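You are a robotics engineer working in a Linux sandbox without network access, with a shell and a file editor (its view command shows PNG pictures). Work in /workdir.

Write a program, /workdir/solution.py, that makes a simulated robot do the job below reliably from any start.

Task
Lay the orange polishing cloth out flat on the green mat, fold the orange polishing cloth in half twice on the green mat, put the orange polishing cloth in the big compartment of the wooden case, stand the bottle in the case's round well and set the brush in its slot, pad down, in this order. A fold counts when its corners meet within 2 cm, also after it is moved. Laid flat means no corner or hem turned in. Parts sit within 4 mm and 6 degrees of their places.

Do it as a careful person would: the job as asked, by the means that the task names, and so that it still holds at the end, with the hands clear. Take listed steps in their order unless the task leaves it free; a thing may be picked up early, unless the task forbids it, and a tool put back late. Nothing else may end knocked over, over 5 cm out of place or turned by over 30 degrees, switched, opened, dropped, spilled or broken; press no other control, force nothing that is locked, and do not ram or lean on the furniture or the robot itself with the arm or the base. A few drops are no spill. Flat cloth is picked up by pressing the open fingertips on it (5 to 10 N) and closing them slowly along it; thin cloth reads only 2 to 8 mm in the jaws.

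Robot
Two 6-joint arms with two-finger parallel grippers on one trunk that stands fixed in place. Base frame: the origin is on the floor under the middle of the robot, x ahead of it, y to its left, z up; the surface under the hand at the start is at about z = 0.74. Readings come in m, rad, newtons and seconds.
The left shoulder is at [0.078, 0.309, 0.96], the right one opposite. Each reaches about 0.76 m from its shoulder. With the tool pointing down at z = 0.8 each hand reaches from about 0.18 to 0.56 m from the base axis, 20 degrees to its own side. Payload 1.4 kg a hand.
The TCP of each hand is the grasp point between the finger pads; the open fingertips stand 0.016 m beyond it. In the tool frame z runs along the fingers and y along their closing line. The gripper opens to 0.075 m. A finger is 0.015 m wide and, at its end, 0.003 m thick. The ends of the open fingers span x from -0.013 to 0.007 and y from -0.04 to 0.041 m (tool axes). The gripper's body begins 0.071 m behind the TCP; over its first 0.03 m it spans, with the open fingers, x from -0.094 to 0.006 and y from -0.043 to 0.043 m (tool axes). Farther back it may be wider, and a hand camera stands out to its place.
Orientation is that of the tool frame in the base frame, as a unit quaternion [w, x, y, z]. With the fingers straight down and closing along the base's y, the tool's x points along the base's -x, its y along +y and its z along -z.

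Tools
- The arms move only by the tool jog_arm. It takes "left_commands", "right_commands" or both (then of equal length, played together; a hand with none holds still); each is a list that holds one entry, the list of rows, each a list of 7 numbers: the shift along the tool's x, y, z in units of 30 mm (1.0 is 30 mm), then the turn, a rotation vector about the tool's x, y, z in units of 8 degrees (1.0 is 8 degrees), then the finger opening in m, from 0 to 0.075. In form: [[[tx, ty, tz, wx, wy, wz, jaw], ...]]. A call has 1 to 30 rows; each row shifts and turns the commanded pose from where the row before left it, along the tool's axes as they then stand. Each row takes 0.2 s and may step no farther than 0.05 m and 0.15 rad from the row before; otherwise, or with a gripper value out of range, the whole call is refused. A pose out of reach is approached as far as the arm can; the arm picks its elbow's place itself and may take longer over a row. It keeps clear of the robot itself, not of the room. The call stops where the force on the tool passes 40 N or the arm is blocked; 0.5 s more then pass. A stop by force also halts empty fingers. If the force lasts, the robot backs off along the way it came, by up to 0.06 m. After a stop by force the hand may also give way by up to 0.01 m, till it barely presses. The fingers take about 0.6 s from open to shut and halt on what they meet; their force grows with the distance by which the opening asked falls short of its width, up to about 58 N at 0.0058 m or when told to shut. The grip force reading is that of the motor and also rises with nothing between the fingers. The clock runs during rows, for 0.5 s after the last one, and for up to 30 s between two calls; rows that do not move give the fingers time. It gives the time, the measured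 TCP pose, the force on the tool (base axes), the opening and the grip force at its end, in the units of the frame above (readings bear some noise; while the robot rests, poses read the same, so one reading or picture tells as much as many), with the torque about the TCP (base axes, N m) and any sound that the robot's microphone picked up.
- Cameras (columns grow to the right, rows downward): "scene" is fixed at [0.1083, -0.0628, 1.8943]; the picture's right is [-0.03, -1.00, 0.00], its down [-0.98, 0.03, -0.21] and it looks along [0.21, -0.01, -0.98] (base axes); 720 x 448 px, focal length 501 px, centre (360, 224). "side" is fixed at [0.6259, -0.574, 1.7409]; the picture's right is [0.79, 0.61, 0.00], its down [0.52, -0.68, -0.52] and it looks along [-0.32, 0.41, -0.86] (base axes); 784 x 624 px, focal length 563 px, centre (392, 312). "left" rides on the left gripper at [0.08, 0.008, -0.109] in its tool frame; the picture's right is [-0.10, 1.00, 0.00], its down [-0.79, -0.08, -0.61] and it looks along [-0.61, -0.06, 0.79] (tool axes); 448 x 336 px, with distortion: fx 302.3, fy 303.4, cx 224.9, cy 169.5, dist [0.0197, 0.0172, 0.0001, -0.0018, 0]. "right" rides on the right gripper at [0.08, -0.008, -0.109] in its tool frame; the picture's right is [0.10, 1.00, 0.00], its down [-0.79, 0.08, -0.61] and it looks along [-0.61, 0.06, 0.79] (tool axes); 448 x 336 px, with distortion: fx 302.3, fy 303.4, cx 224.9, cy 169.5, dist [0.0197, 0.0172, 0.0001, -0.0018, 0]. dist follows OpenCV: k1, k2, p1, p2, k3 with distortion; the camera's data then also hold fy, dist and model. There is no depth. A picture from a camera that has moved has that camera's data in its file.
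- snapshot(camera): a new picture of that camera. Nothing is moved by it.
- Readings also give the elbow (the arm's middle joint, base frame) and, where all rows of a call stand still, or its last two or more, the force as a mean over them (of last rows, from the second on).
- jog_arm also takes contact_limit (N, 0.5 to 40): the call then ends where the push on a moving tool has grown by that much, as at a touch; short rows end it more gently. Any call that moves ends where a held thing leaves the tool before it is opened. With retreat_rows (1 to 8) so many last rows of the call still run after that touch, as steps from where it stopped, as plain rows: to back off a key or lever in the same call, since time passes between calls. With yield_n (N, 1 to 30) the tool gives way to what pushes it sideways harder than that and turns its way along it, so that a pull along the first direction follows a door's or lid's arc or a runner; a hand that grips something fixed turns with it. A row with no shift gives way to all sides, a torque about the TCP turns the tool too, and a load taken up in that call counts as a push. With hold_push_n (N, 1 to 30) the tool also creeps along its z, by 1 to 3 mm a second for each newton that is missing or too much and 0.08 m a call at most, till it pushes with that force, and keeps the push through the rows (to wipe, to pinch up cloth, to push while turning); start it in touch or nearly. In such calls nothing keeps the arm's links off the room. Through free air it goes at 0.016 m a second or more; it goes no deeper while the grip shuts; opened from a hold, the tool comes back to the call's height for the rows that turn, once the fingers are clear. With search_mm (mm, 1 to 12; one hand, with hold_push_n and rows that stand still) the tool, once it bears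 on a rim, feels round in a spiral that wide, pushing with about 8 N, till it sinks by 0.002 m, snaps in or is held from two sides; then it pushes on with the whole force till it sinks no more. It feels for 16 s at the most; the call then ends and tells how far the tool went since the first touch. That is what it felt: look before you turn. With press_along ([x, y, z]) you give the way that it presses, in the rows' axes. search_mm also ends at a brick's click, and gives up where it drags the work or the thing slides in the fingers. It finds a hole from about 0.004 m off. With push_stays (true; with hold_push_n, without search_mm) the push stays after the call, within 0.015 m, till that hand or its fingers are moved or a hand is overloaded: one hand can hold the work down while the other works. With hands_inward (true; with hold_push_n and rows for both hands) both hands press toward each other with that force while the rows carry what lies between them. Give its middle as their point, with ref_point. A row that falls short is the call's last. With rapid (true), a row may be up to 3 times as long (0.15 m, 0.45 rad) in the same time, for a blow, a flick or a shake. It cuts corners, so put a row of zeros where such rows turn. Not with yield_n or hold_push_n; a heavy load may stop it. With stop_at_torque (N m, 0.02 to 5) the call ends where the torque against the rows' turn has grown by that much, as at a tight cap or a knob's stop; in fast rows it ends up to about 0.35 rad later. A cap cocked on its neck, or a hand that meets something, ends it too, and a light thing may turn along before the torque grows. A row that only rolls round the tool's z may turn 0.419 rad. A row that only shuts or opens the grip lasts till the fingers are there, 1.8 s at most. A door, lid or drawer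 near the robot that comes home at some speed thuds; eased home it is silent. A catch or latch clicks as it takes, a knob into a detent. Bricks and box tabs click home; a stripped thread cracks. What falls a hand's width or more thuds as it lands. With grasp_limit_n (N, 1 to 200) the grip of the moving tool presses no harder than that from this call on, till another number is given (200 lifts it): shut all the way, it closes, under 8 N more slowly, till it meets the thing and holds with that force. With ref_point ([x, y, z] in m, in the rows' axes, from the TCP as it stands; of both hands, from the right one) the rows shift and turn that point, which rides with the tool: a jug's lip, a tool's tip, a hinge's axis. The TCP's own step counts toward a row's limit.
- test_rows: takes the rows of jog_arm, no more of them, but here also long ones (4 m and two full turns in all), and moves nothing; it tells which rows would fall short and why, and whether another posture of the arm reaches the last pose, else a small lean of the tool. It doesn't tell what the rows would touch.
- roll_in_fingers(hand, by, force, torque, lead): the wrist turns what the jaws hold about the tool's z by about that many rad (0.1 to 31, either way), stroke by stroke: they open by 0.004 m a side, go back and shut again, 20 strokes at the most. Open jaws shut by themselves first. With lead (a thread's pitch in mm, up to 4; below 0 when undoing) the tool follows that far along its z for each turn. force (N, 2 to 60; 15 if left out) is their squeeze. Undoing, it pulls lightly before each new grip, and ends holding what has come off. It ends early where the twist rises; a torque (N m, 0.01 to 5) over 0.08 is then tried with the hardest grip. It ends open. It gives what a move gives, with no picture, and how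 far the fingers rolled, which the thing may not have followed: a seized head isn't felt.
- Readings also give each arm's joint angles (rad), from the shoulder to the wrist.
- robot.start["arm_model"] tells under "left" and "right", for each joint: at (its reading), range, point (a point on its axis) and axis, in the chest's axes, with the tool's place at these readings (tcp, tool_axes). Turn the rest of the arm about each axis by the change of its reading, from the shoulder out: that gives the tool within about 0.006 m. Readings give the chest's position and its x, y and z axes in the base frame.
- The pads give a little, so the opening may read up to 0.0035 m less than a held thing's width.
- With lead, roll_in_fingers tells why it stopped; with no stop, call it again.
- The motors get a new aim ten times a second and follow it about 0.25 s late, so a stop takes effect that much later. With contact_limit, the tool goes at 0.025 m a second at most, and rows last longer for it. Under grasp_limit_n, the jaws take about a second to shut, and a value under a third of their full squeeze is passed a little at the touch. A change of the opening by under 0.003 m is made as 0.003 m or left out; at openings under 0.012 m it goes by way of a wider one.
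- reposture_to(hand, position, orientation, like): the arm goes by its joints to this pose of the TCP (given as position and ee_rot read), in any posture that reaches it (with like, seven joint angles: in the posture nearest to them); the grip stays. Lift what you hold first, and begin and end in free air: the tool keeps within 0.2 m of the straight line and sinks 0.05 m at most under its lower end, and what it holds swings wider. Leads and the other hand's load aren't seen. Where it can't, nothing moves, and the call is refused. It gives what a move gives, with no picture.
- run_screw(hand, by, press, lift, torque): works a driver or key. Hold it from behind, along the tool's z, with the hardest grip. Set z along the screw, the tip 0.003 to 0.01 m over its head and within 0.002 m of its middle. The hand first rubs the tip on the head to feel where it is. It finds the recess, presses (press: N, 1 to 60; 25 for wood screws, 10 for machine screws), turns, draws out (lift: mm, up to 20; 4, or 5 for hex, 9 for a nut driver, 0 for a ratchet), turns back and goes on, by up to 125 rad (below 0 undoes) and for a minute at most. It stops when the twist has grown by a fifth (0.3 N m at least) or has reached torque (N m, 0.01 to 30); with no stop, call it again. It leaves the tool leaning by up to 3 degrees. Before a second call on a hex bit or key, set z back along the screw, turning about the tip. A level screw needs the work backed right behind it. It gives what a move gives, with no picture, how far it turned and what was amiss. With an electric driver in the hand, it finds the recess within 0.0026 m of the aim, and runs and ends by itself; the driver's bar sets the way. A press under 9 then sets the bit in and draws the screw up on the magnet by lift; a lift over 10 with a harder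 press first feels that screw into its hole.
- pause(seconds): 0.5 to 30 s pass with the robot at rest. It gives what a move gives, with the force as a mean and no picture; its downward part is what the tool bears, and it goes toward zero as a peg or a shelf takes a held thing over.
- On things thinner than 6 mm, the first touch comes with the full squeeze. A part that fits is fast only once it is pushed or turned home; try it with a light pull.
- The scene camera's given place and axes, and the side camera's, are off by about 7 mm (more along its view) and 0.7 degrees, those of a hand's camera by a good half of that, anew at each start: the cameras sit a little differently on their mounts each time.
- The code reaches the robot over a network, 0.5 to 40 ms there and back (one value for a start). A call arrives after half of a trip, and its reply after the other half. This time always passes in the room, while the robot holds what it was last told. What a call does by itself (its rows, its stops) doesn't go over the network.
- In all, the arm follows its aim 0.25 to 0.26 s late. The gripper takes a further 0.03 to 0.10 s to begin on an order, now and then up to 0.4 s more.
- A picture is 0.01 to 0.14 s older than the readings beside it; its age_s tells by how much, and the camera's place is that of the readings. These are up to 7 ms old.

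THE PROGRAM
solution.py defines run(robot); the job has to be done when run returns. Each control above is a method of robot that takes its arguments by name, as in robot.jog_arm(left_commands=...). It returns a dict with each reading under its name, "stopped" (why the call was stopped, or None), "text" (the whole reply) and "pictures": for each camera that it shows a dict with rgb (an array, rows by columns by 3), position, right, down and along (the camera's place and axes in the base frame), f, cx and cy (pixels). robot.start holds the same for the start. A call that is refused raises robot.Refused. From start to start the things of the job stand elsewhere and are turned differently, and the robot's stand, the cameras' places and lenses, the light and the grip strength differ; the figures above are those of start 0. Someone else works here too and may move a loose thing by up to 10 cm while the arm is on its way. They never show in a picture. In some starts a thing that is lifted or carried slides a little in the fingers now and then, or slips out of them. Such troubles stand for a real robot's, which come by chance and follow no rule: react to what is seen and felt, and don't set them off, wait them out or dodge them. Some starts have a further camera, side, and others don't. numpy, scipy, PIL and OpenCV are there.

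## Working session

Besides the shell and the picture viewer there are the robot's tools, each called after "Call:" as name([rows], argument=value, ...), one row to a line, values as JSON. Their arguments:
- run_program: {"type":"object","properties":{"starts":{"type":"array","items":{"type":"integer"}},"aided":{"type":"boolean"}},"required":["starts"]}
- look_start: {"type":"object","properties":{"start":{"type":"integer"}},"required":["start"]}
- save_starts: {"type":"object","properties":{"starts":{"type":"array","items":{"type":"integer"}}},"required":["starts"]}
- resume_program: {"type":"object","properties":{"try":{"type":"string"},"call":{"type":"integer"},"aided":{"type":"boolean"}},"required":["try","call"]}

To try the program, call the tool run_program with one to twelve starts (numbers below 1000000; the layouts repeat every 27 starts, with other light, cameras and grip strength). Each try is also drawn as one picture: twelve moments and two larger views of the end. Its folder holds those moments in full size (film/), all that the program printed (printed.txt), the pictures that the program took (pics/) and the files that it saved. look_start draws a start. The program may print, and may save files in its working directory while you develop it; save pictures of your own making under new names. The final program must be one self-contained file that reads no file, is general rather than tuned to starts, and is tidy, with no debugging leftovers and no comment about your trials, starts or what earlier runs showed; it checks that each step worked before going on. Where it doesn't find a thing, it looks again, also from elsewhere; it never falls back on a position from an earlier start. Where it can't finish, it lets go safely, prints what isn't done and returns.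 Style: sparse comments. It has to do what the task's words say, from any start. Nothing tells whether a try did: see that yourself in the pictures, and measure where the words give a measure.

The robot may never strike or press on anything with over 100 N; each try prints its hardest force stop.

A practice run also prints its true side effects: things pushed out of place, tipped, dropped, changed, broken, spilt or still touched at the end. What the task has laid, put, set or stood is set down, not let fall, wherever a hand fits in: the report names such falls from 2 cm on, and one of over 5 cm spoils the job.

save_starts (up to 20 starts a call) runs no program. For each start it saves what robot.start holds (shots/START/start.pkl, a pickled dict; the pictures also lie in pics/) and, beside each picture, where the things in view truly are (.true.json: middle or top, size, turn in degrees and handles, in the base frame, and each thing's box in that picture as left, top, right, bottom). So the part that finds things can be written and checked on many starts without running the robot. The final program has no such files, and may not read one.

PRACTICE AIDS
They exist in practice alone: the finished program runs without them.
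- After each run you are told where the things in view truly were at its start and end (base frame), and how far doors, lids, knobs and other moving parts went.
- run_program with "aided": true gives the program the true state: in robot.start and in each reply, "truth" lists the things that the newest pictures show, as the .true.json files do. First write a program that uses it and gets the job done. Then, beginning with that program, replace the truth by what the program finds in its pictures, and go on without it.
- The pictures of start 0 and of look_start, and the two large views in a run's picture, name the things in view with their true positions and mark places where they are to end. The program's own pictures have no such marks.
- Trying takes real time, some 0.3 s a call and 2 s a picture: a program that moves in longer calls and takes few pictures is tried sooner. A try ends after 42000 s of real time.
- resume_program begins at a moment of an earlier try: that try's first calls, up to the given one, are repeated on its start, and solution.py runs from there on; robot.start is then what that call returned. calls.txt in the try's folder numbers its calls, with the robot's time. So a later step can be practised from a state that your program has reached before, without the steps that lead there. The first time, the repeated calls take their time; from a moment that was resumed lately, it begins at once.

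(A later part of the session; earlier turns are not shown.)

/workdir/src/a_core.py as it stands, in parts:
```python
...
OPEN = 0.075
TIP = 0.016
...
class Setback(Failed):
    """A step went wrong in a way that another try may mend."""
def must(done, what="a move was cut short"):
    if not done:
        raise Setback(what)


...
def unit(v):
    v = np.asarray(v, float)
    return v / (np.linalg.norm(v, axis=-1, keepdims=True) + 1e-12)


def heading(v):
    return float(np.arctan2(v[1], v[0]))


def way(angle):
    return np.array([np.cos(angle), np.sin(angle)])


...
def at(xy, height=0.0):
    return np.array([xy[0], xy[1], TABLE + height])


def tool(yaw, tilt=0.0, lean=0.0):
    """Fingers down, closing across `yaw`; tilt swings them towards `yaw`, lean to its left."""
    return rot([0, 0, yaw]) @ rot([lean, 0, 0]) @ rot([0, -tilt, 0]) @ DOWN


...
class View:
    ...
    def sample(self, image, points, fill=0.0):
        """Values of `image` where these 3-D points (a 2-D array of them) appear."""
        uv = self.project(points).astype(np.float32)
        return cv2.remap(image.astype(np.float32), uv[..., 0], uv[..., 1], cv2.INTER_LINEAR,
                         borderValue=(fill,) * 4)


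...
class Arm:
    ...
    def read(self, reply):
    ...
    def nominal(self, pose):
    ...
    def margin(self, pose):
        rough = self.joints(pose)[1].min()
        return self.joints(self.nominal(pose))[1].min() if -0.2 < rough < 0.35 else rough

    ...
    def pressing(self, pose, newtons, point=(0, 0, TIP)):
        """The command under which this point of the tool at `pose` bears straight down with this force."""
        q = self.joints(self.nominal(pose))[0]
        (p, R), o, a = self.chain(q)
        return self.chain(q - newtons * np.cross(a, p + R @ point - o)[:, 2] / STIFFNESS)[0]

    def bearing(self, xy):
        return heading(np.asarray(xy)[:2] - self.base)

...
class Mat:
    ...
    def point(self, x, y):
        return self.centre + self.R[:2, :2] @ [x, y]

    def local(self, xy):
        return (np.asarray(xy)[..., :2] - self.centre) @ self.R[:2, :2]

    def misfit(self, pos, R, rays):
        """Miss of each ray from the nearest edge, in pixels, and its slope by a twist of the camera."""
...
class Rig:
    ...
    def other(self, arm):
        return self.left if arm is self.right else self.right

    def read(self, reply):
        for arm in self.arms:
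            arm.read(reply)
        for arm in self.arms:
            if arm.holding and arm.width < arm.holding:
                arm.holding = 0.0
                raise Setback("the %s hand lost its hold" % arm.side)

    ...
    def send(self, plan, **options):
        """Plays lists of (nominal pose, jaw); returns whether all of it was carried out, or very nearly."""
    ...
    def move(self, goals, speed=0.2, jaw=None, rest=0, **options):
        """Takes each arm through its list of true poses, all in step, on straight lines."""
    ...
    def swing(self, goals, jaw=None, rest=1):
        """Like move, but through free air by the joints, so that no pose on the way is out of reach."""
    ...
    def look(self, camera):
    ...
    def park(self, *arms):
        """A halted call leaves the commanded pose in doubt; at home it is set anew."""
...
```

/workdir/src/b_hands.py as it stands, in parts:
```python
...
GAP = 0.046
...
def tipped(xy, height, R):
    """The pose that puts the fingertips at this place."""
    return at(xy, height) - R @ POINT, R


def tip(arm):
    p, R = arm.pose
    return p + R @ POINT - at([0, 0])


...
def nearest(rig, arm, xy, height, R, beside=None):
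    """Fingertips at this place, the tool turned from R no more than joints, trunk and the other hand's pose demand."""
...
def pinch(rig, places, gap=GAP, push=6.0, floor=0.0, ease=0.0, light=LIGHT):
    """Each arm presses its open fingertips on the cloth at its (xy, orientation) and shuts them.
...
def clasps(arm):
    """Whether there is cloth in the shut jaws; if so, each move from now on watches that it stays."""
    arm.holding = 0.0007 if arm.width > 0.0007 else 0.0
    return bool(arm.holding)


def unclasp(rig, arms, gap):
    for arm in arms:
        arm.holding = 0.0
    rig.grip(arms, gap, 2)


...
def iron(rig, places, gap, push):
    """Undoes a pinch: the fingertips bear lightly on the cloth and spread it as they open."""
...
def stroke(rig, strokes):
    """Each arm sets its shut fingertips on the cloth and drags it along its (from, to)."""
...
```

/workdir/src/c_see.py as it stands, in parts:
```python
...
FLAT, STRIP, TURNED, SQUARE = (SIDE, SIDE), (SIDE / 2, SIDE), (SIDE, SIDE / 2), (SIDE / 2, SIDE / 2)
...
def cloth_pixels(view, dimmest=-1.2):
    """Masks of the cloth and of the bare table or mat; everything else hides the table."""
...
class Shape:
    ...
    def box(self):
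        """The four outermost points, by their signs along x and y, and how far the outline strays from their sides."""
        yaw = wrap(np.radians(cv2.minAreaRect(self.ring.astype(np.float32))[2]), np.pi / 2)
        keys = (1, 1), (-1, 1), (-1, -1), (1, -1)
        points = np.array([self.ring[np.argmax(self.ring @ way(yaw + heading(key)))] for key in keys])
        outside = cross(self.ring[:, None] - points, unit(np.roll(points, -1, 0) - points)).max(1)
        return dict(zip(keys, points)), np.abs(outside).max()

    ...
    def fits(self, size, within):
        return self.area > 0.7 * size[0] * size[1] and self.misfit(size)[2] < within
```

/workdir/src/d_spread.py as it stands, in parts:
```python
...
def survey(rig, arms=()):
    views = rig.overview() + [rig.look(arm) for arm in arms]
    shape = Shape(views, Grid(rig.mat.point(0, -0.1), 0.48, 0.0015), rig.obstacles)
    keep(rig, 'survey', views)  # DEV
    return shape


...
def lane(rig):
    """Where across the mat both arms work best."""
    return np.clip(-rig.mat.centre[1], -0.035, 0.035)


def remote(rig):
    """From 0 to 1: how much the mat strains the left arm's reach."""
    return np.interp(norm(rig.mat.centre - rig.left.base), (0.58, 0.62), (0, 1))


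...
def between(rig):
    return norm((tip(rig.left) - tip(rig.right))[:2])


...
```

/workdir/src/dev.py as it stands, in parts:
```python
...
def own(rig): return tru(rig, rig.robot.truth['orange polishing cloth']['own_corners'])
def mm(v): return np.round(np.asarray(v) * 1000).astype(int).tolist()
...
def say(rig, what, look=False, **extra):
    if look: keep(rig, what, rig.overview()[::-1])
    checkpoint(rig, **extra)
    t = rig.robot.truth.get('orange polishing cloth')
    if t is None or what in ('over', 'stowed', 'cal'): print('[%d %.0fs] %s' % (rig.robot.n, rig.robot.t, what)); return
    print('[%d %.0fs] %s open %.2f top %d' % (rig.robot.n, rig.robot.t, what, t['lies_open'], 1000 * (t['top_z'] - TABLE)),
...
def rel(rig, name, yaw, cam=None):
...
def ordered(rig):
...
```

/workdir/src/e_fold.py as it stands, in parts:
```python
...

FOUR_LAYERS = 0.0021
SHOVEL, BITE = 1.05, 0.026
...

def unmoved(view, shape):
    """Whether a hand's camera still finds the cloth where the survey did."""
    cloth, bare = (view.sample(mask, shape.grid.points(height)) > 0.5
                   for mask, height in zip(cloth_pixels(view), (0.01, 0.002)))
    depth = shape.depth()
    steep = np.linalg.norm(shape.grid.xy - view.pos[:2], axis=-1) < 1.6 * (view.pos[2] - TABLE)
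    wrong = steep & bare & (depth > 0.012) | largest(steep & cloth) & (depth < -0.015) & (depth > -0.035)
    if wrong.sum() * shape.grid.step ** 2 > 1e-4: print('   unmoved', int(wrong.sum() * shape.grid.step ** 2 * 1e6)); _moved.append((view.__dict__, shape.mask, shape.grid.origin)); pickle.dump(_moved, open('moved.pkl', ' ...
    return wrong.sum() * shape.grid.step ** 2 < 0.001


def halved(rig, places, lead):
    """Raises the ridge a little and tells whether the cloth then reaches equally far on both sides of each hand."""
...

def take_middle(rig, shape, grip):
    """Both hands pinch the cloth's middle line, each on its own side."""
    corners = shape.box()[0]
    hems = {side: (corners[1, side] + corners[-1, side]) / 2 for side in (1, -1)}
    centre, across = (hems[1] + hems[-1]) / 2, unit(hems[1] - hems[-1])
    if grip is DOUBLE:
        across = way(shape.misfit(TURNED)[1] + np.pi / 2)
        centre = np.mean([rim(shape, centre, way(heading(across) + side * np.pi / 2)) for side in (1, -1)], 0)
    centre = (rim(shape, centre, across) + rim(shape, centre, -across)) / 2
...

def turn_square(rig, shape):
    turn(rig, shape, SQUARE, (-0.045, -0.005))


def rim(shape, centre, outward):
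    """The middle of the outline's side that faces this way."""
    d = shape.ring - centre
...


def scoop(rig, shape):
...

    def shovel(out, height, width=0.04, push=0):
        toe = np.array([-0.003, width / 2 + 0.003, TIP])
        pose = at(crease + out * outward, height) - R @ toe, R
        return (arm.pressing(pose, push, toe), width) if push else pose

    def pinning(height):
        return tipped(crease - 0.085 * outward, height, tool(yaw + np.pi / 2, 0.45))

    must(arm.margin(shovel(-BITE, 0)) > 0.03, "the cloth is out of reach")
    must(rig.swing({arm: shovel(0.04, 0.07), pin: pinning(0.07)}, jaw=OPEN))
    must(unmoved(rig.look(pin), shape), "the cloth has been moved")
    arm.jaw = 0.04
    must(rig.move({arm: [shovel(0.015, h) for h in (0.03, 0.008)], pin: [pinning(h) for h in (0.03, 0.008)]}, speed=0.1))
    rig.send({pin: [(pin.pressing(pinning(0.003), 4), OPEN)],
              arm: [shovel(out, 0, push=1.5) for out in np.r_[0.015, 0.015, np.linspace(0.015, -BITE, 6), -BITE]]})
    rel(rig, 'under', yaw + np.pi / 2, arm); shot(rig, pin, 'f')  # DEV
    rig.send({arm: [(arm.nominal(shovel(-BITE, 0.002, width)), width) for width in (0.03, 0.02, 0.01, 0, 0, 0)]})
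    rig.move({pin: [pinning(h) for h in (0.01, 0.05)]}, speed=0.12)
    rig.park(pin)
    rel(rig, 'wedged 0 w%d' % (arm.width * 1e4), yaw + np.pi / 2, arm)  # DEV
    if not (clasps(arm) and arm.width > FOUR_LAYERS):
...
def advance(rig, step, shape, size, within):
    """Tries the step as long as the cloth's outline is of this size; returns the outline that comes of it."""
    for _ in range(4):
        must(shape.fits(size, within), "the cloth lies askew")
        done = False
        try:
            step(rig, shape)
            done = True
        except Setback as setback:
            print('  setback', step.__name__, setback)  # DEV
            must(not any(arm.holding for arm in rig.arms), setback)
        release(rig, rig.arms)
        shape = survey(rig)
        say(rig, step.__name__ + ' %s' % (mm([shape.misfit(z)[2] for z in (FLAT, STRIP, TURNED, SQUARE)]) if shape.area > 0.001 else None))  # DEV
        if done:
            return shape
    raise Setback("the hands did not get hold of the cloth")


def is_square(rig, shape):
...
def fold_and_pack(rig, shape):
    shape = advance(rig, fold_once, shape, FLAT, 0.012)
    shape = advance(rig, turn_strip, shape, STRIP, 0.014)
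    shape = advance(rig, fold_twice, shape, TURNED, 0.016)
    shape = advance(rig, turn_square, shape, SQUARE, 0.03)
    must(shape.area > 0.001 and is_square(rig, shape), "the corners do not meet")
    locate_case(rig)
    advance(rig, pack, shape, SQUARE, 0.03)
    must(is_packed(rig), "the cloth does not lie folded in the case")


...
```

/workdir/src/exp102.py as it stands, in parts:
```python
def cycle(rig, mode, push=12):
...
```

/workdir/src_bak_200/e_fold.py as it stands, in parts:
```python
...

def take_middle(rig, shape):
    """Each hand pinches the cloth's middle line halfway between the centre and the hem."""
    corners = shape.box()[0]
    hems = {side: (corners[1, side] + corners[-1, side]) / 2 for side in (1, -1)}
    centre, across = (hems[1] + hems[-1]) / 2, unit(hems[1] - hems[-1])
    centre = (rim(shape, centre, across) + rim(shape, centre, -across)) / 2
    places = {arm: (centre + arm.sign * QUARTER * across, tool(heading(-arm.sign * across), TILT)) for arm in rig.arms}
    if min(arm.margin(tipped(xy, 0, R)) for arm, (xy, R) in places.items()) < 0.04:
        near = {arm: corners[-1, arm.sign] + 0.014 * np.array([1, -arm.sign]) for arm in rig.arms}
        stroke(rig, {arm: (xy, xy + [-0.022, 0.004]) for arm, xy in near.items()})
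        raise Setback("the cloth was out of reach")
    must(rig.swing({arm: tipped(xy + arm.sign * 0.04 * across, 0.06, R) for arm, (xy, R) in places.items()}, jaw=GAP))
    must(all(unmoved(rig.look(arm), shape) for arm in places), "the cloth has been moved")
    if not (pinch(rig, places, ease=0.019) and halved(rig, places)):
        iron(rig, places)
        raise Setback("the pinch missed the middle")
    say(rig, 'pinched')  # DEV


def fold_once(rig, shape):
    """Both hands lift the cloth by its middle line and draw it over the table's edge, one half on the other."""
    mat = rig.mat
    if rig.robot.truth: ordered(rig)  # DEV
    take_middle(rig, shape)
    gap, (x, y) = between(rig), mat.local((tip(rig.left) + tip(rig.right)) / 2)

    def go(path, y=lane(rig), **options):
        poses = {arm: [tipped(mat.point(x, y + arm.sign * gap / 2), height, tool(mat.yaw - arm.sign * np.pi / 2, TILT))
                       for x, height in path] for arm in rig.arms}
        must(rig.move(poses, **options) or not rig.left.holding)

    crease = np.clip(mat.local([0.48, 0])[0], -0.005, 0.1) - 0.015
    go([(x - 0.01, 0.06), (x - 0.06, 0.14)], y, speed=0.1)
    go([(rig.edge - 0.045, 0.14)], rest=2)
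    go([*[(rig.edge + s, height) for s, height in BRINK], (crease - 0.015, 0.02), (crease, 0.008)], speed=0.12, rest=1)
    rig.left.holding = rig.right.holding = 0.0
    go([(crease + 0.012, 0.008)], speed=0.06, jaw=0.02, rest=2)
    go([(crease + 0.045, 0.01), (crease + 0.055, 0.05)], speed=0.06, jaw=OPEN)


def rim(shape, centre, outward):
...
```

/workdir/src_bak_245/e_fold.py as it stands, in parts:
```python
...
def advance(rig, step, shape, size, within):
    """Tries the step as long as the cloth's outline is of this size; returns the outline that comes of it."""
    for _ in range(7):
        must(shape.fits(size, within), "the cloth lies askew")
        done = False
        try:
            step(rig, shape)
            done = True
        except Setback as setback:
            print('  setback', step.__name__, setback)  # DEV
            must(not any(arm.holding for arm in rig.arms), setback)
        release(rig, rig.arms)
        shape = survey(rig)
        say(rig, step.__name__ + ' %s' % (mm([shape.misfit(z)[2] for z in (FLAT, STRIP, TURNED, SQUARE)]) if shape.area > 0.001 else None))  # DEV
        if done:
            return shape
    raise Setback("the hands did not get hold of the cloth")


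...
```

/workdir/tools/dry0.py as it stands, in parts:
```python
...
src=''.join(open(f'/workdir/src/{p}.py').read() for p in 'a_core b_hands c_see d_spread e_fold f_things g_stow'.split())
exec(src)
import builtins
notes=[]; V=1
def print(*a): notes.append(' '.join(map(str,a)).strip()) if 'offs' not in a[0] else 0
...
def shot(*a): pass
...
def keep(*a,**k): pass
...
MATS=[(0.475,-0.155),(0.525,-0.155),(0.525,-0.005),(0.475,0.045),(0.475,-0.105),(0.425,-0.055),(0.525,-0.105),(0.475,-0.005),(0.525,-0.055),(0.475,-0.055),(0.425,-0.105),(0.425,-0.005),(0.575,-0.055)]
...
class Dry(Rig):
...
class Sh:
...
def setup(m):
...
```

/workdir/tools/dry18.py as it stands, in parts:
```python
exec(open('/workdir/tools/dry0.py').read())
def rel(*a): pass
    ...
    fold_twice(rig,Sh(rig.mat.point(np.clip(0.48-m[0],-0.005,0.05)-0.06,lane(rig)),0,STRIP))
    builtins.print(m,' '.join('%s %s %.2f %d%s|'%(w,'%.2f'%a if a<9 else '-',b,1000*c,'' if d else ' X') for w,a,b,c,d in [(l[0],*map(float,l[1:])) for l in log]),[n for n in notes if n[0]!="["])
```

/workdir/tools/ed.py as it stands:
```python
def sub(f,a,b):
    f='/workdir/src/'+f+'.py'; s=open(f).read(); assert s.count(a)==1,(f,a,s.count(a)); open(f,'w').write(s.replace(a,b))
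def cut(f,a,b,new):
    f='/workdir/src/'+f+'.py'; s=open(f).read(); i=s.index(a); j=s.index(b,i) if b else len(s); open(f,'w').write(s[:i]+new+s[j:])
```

```bash
cd /workdir && rm -rf src_bak_259 && cp -r src src_bak_259 && python3 - <<'E'
exec(open('tools/ed.py').read())
cut('e_fold', "FOUR_LAYERS = ", "def unmoved", '''TWO_LAYERS, FOUR_LAYERS = 0.00175, 0.0021
SHOVEL, BITE, MOUTH = 1.05, 0.026, 0.04
BRINK = (-0.04, 0.07), (-0.015, 0.04), (0.03, 0.028)
RUCKS = (0.044, 0.0), (0.052, 0.0), (0.04, -0.003), (0.048, 0.004)
VAR = dict(past=-0.004)  # DEV


''')
cut('e_fold', "def take_middle", "def turn_square", '''def take_middle(rig, shape):
    """Both hands pinch the cloth's middle line, each on its own side."""
    corners = shape.box()[0]
    hems = {side: (corners[1, side] + corners[-1, side]) / 2 for side in (1, -1)}
    centre, across = (hems[1] + hems[-1]) / 2, unit(hems[1] - hems[-1])
    centre = (rim(shape, centre, across) + rim(shape, centre, -across)) / 2
    lead = 0.0025 * way(heading(across) - np.pi / 2)
    places = {arm: (centre - lead + arm.sign * 0.076 * across, tool(heading(-arm.sign * across), 0.47)) for arm in rig.arms}
    if min(arm.margin(tipped(xy, 0, R)) for arm, (xy, R) in places.items()) < 0.04:
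        near = {arm: corners[-1, arm.sign] + 0.014 * np.array([1, -arm.sign]) for arm in rig.arms}
        stroke(rig, {arm: (xy, xy + [-0.022, 0.004]) for arm, xy in near.items()})
        raise Setback("the cloth was out of reach")
    above = {arm: tipped(centre + arm.sign * 0.116 * across, 0.06, R) for arm, (xy, R) in places.items()}
    must(rig.swing(above, jaw=GAP))
    must(all(unmoved(rig.look(arm), shape) for arm in places), "the cloth has been moved")
    if not (pinch(rig, places, ease=0.019) and halved(rig, places, lead)):
        iron(rig, places, GAP + 0.004, 2.4)
        raise Setback("the pinch missed the middle")
    say(rig, 'pinched')  # DEV


def fold_once(rig, shape):
    """Both hands lift the cloth by its middle line and draw it over the table's edge, one half on the other."""
    mat = rig.mat
    ordered(rig)  # DEV
    take_middle(rig, shape)
    span, (x, y) = between(rig) + 0.006, mat.local((tip(rig.left) + tip(rig.right)) / 2)
    crease = np.clip(mat.local([0.48, 0])[0], -0.005, 0.05) - 0.015 - 0.012 * remote(rig)

    def pose(arm, xy, height):
        R = tool(mat.yaw - arm.sign * np.pi / 2, 0.47)
        return tipped(xy, height, R) if arm.margin(tipped(xy, height, R)) > 0.06 else nearest(rig, arm, xy, height, R)

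    def go(path, y=lane(rig), span=span, **options):
        goals = {arm: [pose(arm, mat.point(x, y + arm.sign * span / 2), height) for x, height in path] for arm in rig.arms}
        must(rig.move(goals, **options) or not rig.left.holding)

    go([(x - 0.01, 0.06), (x - 0.06, 0.14)], y, speed=0.1)
    go([(rig.edge - 0.045, 0.14)], rest=2)
    go([*[(rig.edge + s, height) for s, height in BRINK], (rig.edge + 0.075, 0.004), (crease, 0.004)], speed=0.12, rest=1)
    rig.left.holding = rig.right.holding = 0.0
    go([(crease + 0.012, 0.008)], speed=0.06, jaw=0.02, rest=2)
    go([(crease + 0.045, 0.01), (crease + 0.055, 0.05)], speed=0.06, jaw=OPEN)
    rel(rig, 'free1', mat.yaw)  # DEV
    go([(crease, 0.08)], span=0.23)


def toe(arm, width):
    """The end of the lower finger, for a hand that leans to its own side."""
    return np.array([-0.003, arm.sign * (width / 2 + 0.003), TIP])


def hem_corner(shape, centre, yaw, side):
    """Where the near hem of the once folded cloth meets its left (1) or right (-1) end."""
    ahead, outward = way(yaw), way(yaw + side * np.pi / 2)
    hem, end = rim(shape, centre + 0.085 * outward, -ahead), rim(shape, centre - 0.025 * ahead, outward)
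    return end + (hem - end) @ ahead * ahead


def take_end(rig, shape, corner, yaw):
    """The left hand pushes up a ruck beside the right corners; a finger of the right hand slides in under both layers."""
    helper, arm = rig.arms
    rise, aside = next(rig.rucks)
    ahead, left = way(yaw), way(yaw + np.pi / 2)
    heel = corner + 0.012 * (ahead + left)
    options = [(way(yaw + skew), tool(yaw + skew - np.pi / 2, tilt))
               for skew in (0.2, 0.3, 0.4) for tilt in np.arange(0.47, 0.7, 0.04)]
    margins = [min(0.1, helper.margin(tipped(heel + 0.055 * closing, 0, R))) for closing, R in options]
    closing, level = options[np.argmax(margins)]
    print('  end', mm(rise), mm(aside), 'option', np.argmax(margins), '%.2f' % max(margins))  # DEV
    if max(margins) < 0.05:
        turn(rig, shape, STRIP, (max(rig.mat.local(shape.centre)[0] - 0.01, -0.075), lane(rig)), -0.15)
        raise Setback("the cloth was out of reach")
    crest = 0.0375 - rise / 4 + aside

    def rucking(height, width=OPEN, back=0.0):
        return tipped(heel + (OPEN - width / 2) * closing + back * left, height, level)

    def shovel(depth, height, ruck=rise, width=MOUTH):
        R = tool(yaw, 0, 1.2)
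        return at(corner + depth * left + (crest + 0.0365 - 0.75 * ruck + rise / 2) * ahead, height) - R @ toe(arm, width), R

    must(rig.swing({helper: rucking(0.06, back=0.04), arm: shovel(-0.035, 0.05)}, jaw=OPEN))
    must(unmoved(rig.look(helper), shape), "the cloth has been moved")
    arm.jaw = MOUTH
    must(rig.move({helper: [rucking(0.03, back=0.01), rucking(0.008)], arm: [shovel(-0.025, h) for h in (0.03, 0.008)]},
                  speed=0.1))
    steps = [(force, OPEN) for force in np.linspace(0, 17, 4)] + [(17, width) for width in np.linspace(OPEN, rise, 7)]
    rig.send({helper: [(helper.pressing(rucking(0, width), force), width) for force, width in steps]})
    shot(rig, arm, 'e')  # DEV
    rig.move({arm: [shovel(depth, 0.004) for depth in (-0.014, 0.028)]}, speed=0.05, rest=1)
    widths = np.linspace(rise, 0.066, 6)
    rig.send({helper: [(helper.pressing(rucking(0, width), 10), width) for width in widths],
              arm: [(arm.nominal(shovel(0.028, 0.004, width)), MOUTH) for width in widths]})
    shot(rig, arm, 'e')  # DEV
    rig.send({arm: [(arm.nominal(shovel(0.022, 0.004 + 0.2 * (MOUTH - width), 0.066, width)), width)
                    for width in (MOUTH, 0.03, 0.02, 0.01, 0, 0, 0)]})
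    rig.move({helper: [rucking(0.01, 0.066), rucking(0.04, 0.066, 0.02), rucking(0.07, back=0.17)]}, speed=0.15)
    rig.park(helper)


def fold_twice(rig, shape):
    """The right hand lays the right end over on the left one. It soon points down, so that the corners stay together."""
    arm = rig.right
    centre, yaw, _ = shape.misfit(STRIP)
    ahead, left = way(yaw), way(yaw + np.pi / 2)
    corner = hem_corner(shape, centre, yaw, -1)
    take_end(rig, shape, corner, yaw)
    first = tip(arm)[:2]

    def held(xy, height, least=-0.2):
        poses = [tipped(xy, height, tool(yaw, 0, lean)) for lean in np.arange(least, 1.3, 0.04)]
        return next((pose for pose in poses if arm.margin(pose) > 0.08), poses[-1])

    def arc(steps):
        return rig.move({arm: [held(first + (last - first) * (1 - np.cos(t)) / 2, 0.08 * np.sin(t) + 0.014,
                                    np.interp(t, (0, 1.3, np.pi), (1.2, 0, -0.2))) for t in np.array(steps) * np.pi / 12]},
                        speed=0.125, rest=1)

    def give_up():
        unclasp(rig, [arm], 0.014)
        rig.move({arm: [held(first - out * left, height, 1.2) for out, height in ((0.037, 0.012), (0.047, 0.05))]}, speed=0.1)
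        raise Setback("the right hand did not get under both layers")

    print('  clamp w', mm(arm.width * 10))  # DEV
    if not (clasps(arm) and arm.width > TWO_LAYERS):
        give_up()
    goal = hem_corner(survey(rig), centre, yaw, 1)
    last = goal + (first - corner) @ ahead * ahead + (VAR['past'] - 0.022) * left
    must(arc(range(1, 6)))
    view = rig.look(arm)
    bared = np.array([[at(corner + x * ahead + y * left, 0.002) for x in (0.015, 0.025, 0.035)] for y in (0.02, 0.03, 0.04)])
    keep(rig, 'e', [view]); print('  [%d] up w' % rig.robot.n, mm(arm.width * 10), '%.2f' % view.sample(cloth_pixels(view)[0], bared).mean(), str(mm(own(rig)[[rig.order[3], rig.order[2]]] - tip(arm) - at([0, 0]))).replace(' ', ''))  # DEV
    if view.sample(cloth_pixels(view)[0], bared).mean() > 0.3:
        must(arc(range(4, -1, -1)))
        give_up()
    must(arc(range(6, 13)))
    unclasp(rig, [arm], 0.02)
    rel(rig, 'laid2', yaw)  # DEV
    rig.move({arm: [held(last + on * left, height) for on, height in ((0.012, 0.016), (0.03, 0.018), (0.035, 0.05))]},
             speed=0.06)
    rel(rig, 'free2', yaw); print('  goal', mm(rig.mat.local(goal)))  # DEV


def turn(rig, shape, size, place, angle):
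    """The right hand's open fingertips bear on the folded cloth, turn it and slide it to this place on the mat."""
    def pose(share, height):
        *xy, yaw = first + share * (last - first)
        return tipped(xy, height, tool(yaw + offset, 0.45))

    arm, first = rig.right, np.hstack(shape.misfit(size)[:2])
    last = np.r_[rig.mat.point(*place), rig.mat.yaw + angle]
    offset = arm.bearing(last) - angle / 2
    must(rig.swing({arm: pose(0, 0.07)}, jaw=OPEN) and unmoved(rig.look(arm), shape), "the cloth has been moved")
    must(rig.move({arm: [pose(0, height) for height in (0.03, 0.006)]}, speed=0.12))
    rig.send({arm: [(arm.pressing(pose(share, 0), 4), OPEN) for share in np.r_[0, 0, np.linspace(0, 1.07, 19), 1.07, 1]]})
    rig.move({arm: [pose(1, height) for height in (0.01, 0.04)]}, speed=0.12)
    rel(rig, 'turned', rig.mat.yaw)  # DEV


''')
sub('e_fold', "turn(rig, shape, SQUARE, (-0.045, -0.005))", "turn(rig, shape, SQUARE, (-0.045, -0.005), np.pi / 2)")
sub('e_fold', '''    def shovel(out, height, width=0.04, push=0):
        toe = np.array([-0.003, width / 2 + 0.003, TIP])
        pose = at(crease + out * outward, height) - R @ toe, R
        return (arm.pressing(pose, push, toe), width) if push else pose
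''', '''    def shovel(out, height, width=MOUTH, push=0):
        pose = at(crease + out * outward, height) - R @ toe(arm, width), R
        return (arm.pressing(pose, push, toe(arm, width)), width) if push else pose
''')
sub('e_fold', "    arm.jaw = 0.04\n", "    arm.jaw = MOUTH\n")
sub('e_fold', '''    shape = advance(rig, turn_strip, shape, STRIP, 0.014)
    shape = advance(rig, fold_twice, shape, TURNED, 0.016)
    shape = advance(rig, turn_square, shape, SQUARE, 0.03)
''', '''    shape = advance(rig, fold_twice, shape, STRIP, 0.016)
    for _ in range(2):
        if shape.area > 0.001: is_square(rig, shape)  # DEV
        shape = advance(rig, turn_square, shape, SQUARE, 0.03)
''')
sub('e_fold', "    for _ in range(4):\n        must(shape.fits(size, within)", "    for _ in range(7):\n        must(shape.fits(size, within)")
sub('e_fold', "    rise, aside = next(rig.rucks)\n", "    rise, aside = next(RUCKS)\n")
sub('e_fold', "RUCKS = (0.044, 0.0), (0.052, 0.0), (0.04, -0.003), (0.048, 0.004)", "RUCKS = cycle([(0.044, 0.0), (0.052, 0.0), (0.04, -0.003), (0.048, 0.004)])")
E
grep -n "import" src/a_core.py; cat src/exp92.py; grep -n -A22 "^def release" src/*.py | grep -v exp | cut -d- -f3-; python3 - <<'E'
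import numpy as np
# check the entry's x against exp108
gam=0.2; gap=0.075
for rise in (0.044,0.052):
  mid=np.array([0.012+gap/2*np.cos(gam),0.012+gap/2*np.sin(gam)-0.4*0.022]); r=np.array([-np.sin(gam),np.cos(gam)])
  crest=(mid[0]*r[1]-mid[1]*r[0])/r[1]-0.013
  for arch in (rise,0.066): print(rise,arch,crest-0.5*(arch-rise)/2+0.5*(gap-arch)*np.cos(gam), 0.0375-rise/4+0.0365-0.75*arch+rise/2, 0.5*(gap-arch)*np.sin(gam))
E
```

```text
2:import re
3:from collections import namedtuple
4:from contextlib import suppress
5:from itertools import chain, product
7:import cv2
8:import numpy as np
9:from scipy import ndimage as ndi
10:from scipy.optimize import least_squares
11:from scipy.spatial import ConvexHull
12:from scipy.spatial.transform import Rotation
def main(robot):
    global LIMIT
    LIMIT = 850
    rig = begin(robot); locate_case(rig); VAR["n"] = int(rig.mat.centre[0] * 1e5)
    try:
      for attempt in range(20):
        try:
            shape = spread(rig, attempt > 0); say(rig, 'flat')
            LIMIT += 200
            try:
                fold_and_pack(rig, shape); say(rig, 'PACKED True %s' % spreadof(rig))
            finally: LIMIT -= 200
        except Setback as s: print('  again', s)
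        if rig.robot.t > LIMIT - 130: break
        if not any(arm.holding for arm in rig.arms): fetch(rig)
    except Failed as f: print('FAILED', f)
    LIMIT = rig.robot.t + 260
    put_down(rig)
    stow(rig, Bottle); stow(rig, Brush)
    print('END', is_stowed(rig, Bottle)); rig.park()
src/d_spread.py:108:def release(rig, arms):
    let_go(rig, arms)
    rig.park(*arms)


def put_down(rig):
    """Lowers whatever cloth the hands hold to the mat before they let go."""
    arms = [arm for arm in rig.arms if arm.holding]
    if arms:
        middle = np.mean([tip(arm)[:2] for arm in arms], 0)
        shift = rig.mat.point(*np.clip(rig.mat.local(middle), (-0.08, -0.3), (0.1, 0.08))) - middle
        carry(rig, {arm: [[*(tip(arm)[:2] + shift), height, facing(arm.aim[1])] for height in (tip(arm)[2], 0.015)]
                    for arm in arms})
    release(rig, rig.arms)


def trail(rig, arm, length):
    """Lets the cloth hang from one hand and draws it out on the table, its tail towards the other arm."""
    mat, s = rig.mat, arm.sign
    start = mat.point(-0.09, -0.12 * s + (s < 0) * 0.03)
    start[1] = np.clip(start[1], -0.18, 0.06)
    along = unit([np.interp(mat.centre[0], (0.5, 0.575), (0.42, 0.42 if s > 0 else 0.1)), 0.9 * s])
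    yaw = heading(-along) - arm.body
0.044 0.044 0.05310241075546172 0.052 0.003079374627323449
0.044 0.066 0.03682167839920806 0.0355 0.0008940119885777749
0.052 0.052 0.04918214444409675 0.048 0.002284697304143204
0.052 0.066 0.038821678399208054 0.03749999999999999 0.0008940119885777749
```

```bash
cd /workdir && python3 - <<'E'
exec(open('tools/ed.py').read())
sub('a_core','import chain, product','import chain, cycle, product')
sub('e_fold',"    crest = 0.0375 - rise / 4 + aside\n","")
sub('e_fold',"""        R = tool(yaw, 0, 1.2)
        return at(corner + depth * left + (crest + 0.0365 - 0.75 * ruck + rise / 2) * ahead, height)""","""        R, crest = tool(yaw, 0, 1.2), OPEN - (3 * ruck - rise) / 4 + aside
        return at(corner + depth * left + crest * ahead, height)""")
E
cat > tools/dry19.py <<'E'
src0=open('/workdir/tools/dry0.py').read().replace("exec(src)","exec('\\n'.join(l for l in src.split('\\n') if not l.endswith('# DEV') or l.startswith('VAR') or 'option' in l or l.strip().startswith('rel(')))")
exec(src0)
def rel(rig,w,*a): say(rig,w)
def unmoved(*a): return True
class V:
    def sample(s,*a): return np.zeros(3)
Dry.look=lambda s,c: (say(s,'look'),V())[1]
cloth_pixels=lambda v:(0,0)
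for m in MATS:
    rig=setup(m); x=np.clip(0.48-m[0],-0.005,0.05)-0.06-0.012*remote(rig)
    sh=Sh(rig.mat.point(x,lane(rig)-0.003),0,STRIP); sh.centre=sh.c
    survey=lambda rig: sh
    try:
        fold_twice(rig,sh); rig.park()
        turn_square(rig,Sh(rig.mat.point(x,lane(rig)+0.062),0,SQUARE)); rig.park()
        turn_square(rig,Sh(rig.mat.point(-0.045,0),0,SQUARE))
    except Setback as s: notes.append(str(s))
    builtins.print(m,' '.join('%s %s %.2f %d%s|'%(w[:5],'%.2f'%a if a<9 else '-',b,1000*c,'' if d else ' X') for w,a,b,c,d in [(l[0],*map(float,l[1:])) for l in log]),[n for n in notes if n[0] not in "[g"])
E
python3 tools/dry19.py; grep -n -A62 "def calibrate" src/a_core.py | cut -d- -f2-
```

```text
(0.475, -0.155) look 0.35 0.09 102| look 0.18 0.12 15| laid2 - 0.31 317| free2 - 0.09 278| look 0.31 0.13 316| turne - 0.92 350| look 0.31 0.31 445| turne - 0.95 447| ['end 44 0 option 11 0.10']
(0.525, -0.155) look - 0.40 467| turne - 1.10 462| ['end 52 0 option 17 0.02', 'the cloth was out of reach']
(0.525, -0.005) look 0.34 0.33 88| look 0.17 0.19 -16| laid2 - 0.08 328| free2 - 0.09 309| look 0.31 0.14 255| turne - 0.19 260| look 0.31 0.31 323| turne - 0.44 328| ['end 40 -3 option 0 0.10']
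(0.475, 0.045) look 0.35 0.33 88| look 0.31 0.33 -11| laid2 - 0.11 296| free2 - 0.12 285| look 0.31 0.17 244| turne - 0.39 249| look 0.31 0.31 271| turne - 0.49 276| ['end 48 4 option 0 0.10']
(0.475, -0.105) look 0.34 0.31 93| look 0.15 0.34 -5| laid2 - 0.09 291| free2 - 0.08 289| look 0.31 0.12 306| turne - 0.70 311| look 0.31 0.31 402| turne - 1.04 405| ['end 44 0 option 2 0.10']
(0.425, -0.055) look 0.34 0.33 88| look 0.31 0.33 -13| laid2 - 0.09 286| free2 - 0.10 283| look 0.31 0.15 266| turne - 0.53 271| look 0.31 0.31 348| turne - 0.98 350| ['end 52 0 option 0 0.10']
(0.525, -0.105) look 0.35 0.25 99| look 0.19 0.29 8| laid2 - 0.08 324| free2 - 0.09 324| look 0.31 0.13 309| turne - 0.54 314| look 0.31 0.31 409| turne - 0.77 413| ['end 40 -3 option 5 0.10']
(0.475, -0.005) look 0.35 0.34 88| look 0.31 0.33 -12| laid2 - 0.11 298| free2 - 0.12 288| look 0.31 0.16 249| turne - 0.41 254| look 0.31 0.31 315| turne - 0.71 319| ['end 48 4 option 0 0.10']
(0.525, -0.055) look 0.34 0.32 91| look 0.15 0.25 -11| laid2 - 0.10 341| free2 - 0.08 318| look 0.31 0.11 269| turne - 0.28 274| look 0.31 0.31 366| turne - 0.62 370| ['end 44 0 option 1 0.10']
(0.475, -0.055) look 0.34 0.33 88| look 0.31 0.33 -13| laid2 - 0.08 291| free2 - 0.08 285| look 0.31 0.12 263| turne - 0.48 269| look 0.31 0.31 358| turne - 0.89 363| ['end 52 0 option 0 0.10']
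(0.425, -0.105) look 0.34 0.31 93| look 0.17 0.34 -5| laid2 - 0.08 279| free2 - 0.08 277| look 0.31 0.17 309| turne - 0.74 313| look 0.31 0.31 390| turne - 0.84 392| ['end 40 -3 option 2 0.10']
(0.425, -0.005) look 0.35 0.34 88| look 0.31 0.33 -11| laid2 - 0.08 287| free2 - 0.09 280| look 0.31 0.14 252| turne - 0.46 257| look 0.31 0.31 306| turne - 0.95 307| ['end 48 4 option 0 0.10']
(0.575, -0.055) look 0.35 0.31 99| look 0.17 0.11 6| laid2 - 0.08 375| free2 - 0.09 355| look 0.31 0.01 279| turne - 0.04 284| look 0.31 0.28 379| turne - 0.32 383| ['end 44 0 option 5 0.10']
305:    def calibrate(self, views, mat):
        edges = [(v, v.rays(uv)) for v in views for uv in [mat_edge(v)] if len(uv) > 10]
        tips = find_fingertips(views)
        if len(edges) < 4:
            return False
        loose = np.linalg.inv(np.diag(np.repeat([0.0004, 0.0012], 3) ** 2))
        for k in range(18):
            H, g = np.diag(1 / PRIOR ** 2), -self.error / PRIOR ** 2
            misses = []
            for view, rays in edges:
                self.place(view)
                r, J = mat.misfit(view.pos, view.R, rays)
                misses.append(np.abs(r))
                T = self.slopes(view)
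                Jw = J / (1.44 * (1 + (r / max(1.0, 40 * 0.75 ** k)) ** 2))[:, None]
                keep = T.T @ loose @ np.linalg.inv(loose + J.T @ Jw)
                H += keep @ J.T @ Jw @ T
                g -= keep @ Jw.T @ r
            for tip, ray in zip(FINGERTIPS, tips):
                axes = self.lens_axes @ rot(self.error[14:17])
                c = axes.T @ (tip - self.lens - self.error[11:14])
                P = np.array([[1, 0, -c[0] / c[2]], [0, 1, -c[1] / c[2]]]) / c[2] / 0.0018
                J = np.zeros((2, len(PRIOR)))
                J[:, 11:14], J[:, 14:17] = -P @ axes.T, P @ np.cross(np.eye(3), c)
                r = (c[:2] / c[2] - ray[:2] / ray[2]) / 0.0018
                w = 1 / (1 + (norm(r) / max(4.0, 100 * 0.5 ** k)) ** 2)
                H += w * J.T @ J
                g -= w * J.T @ r
            self.error = self.error + np.linalg.solve(H, g) * min(1, 4 * 0.82 ** k)
        for view in views:
            self.place(view)
        self.fit = np.median(np.concatenate(misses))
        return self.fit < 0.8


def find_fingertips(views):
    light = np.median([v.rgb.astype(np.float32).sum(2) for v in views], 0)
    found = []
    for left in (90, 250):
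        patch = light[85:190, left:left + 110]
        dark = cv2.resize(patch, None, fx=4, fy=4) < np.percentile(patch, [3, 60]).mean()
        v, u = np.nonzero(largest(dark))
        top = v < v.min() + 6
        found.append([(u[top].mean() + 0.5) / 4 - 0.5 + left, v.min() / 4 + 84.5])
    return views[0].rays(found)


def largest(mask):
    labels, count = ndi.label(mask)
    return labels == np.argmax(np.bincount(labels[mask])) if count else mask


# ---------------------------------------------------------------- the mat

def greenness(rgb, blur=0.8):
    im = cv2.GaussianBlur(rgb.astype(np.float32), (0, 0), blur)
    light = im.sum(2) + 10
    green = (im[..., 1] - im[..., 0]) / light
    return green, light, (green > 0.03) & (im[..., 1] > im[..., 2]) & (light > 120)


def chroma(rgb, blur=0.7):
    """Redness, yellowness and brightness, all as logarithms."""
-
627:    def calibrate(self):
        self.park()
        for aside in (0.75, 1.0, None):
            views = self.overview()
            self.mat = find_mat(views)
            if self.mat:
                break
            must(aside, "the mat is not to be seen")
            self.swing({arm: self.home(arm, aside) for arm in self.arms})
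        for name, view in zip(self.fixed, views):
            self.mat.align(view)
            self.fixed[name] = view.pos, view.R
            self.wood[name] = self.mat.table_colour([view])
        self.edge = self.mat.table_edge(views)
        for arm in self.arms:
            views = []
            for count in (8, 13):
                for pose in self.survey_poses(arm, count):
                    self.swing({arm: pose})
                    views.append(self.look(arm))
                if arm.calibrate(views, self.mat):
                    break
            else:
                raise Failed("the %s hand's camera does not agree with the mat" % arm.side)
            self.wood[arm.side] = self.mat.table_colour(views)
            self.park(arm)
```

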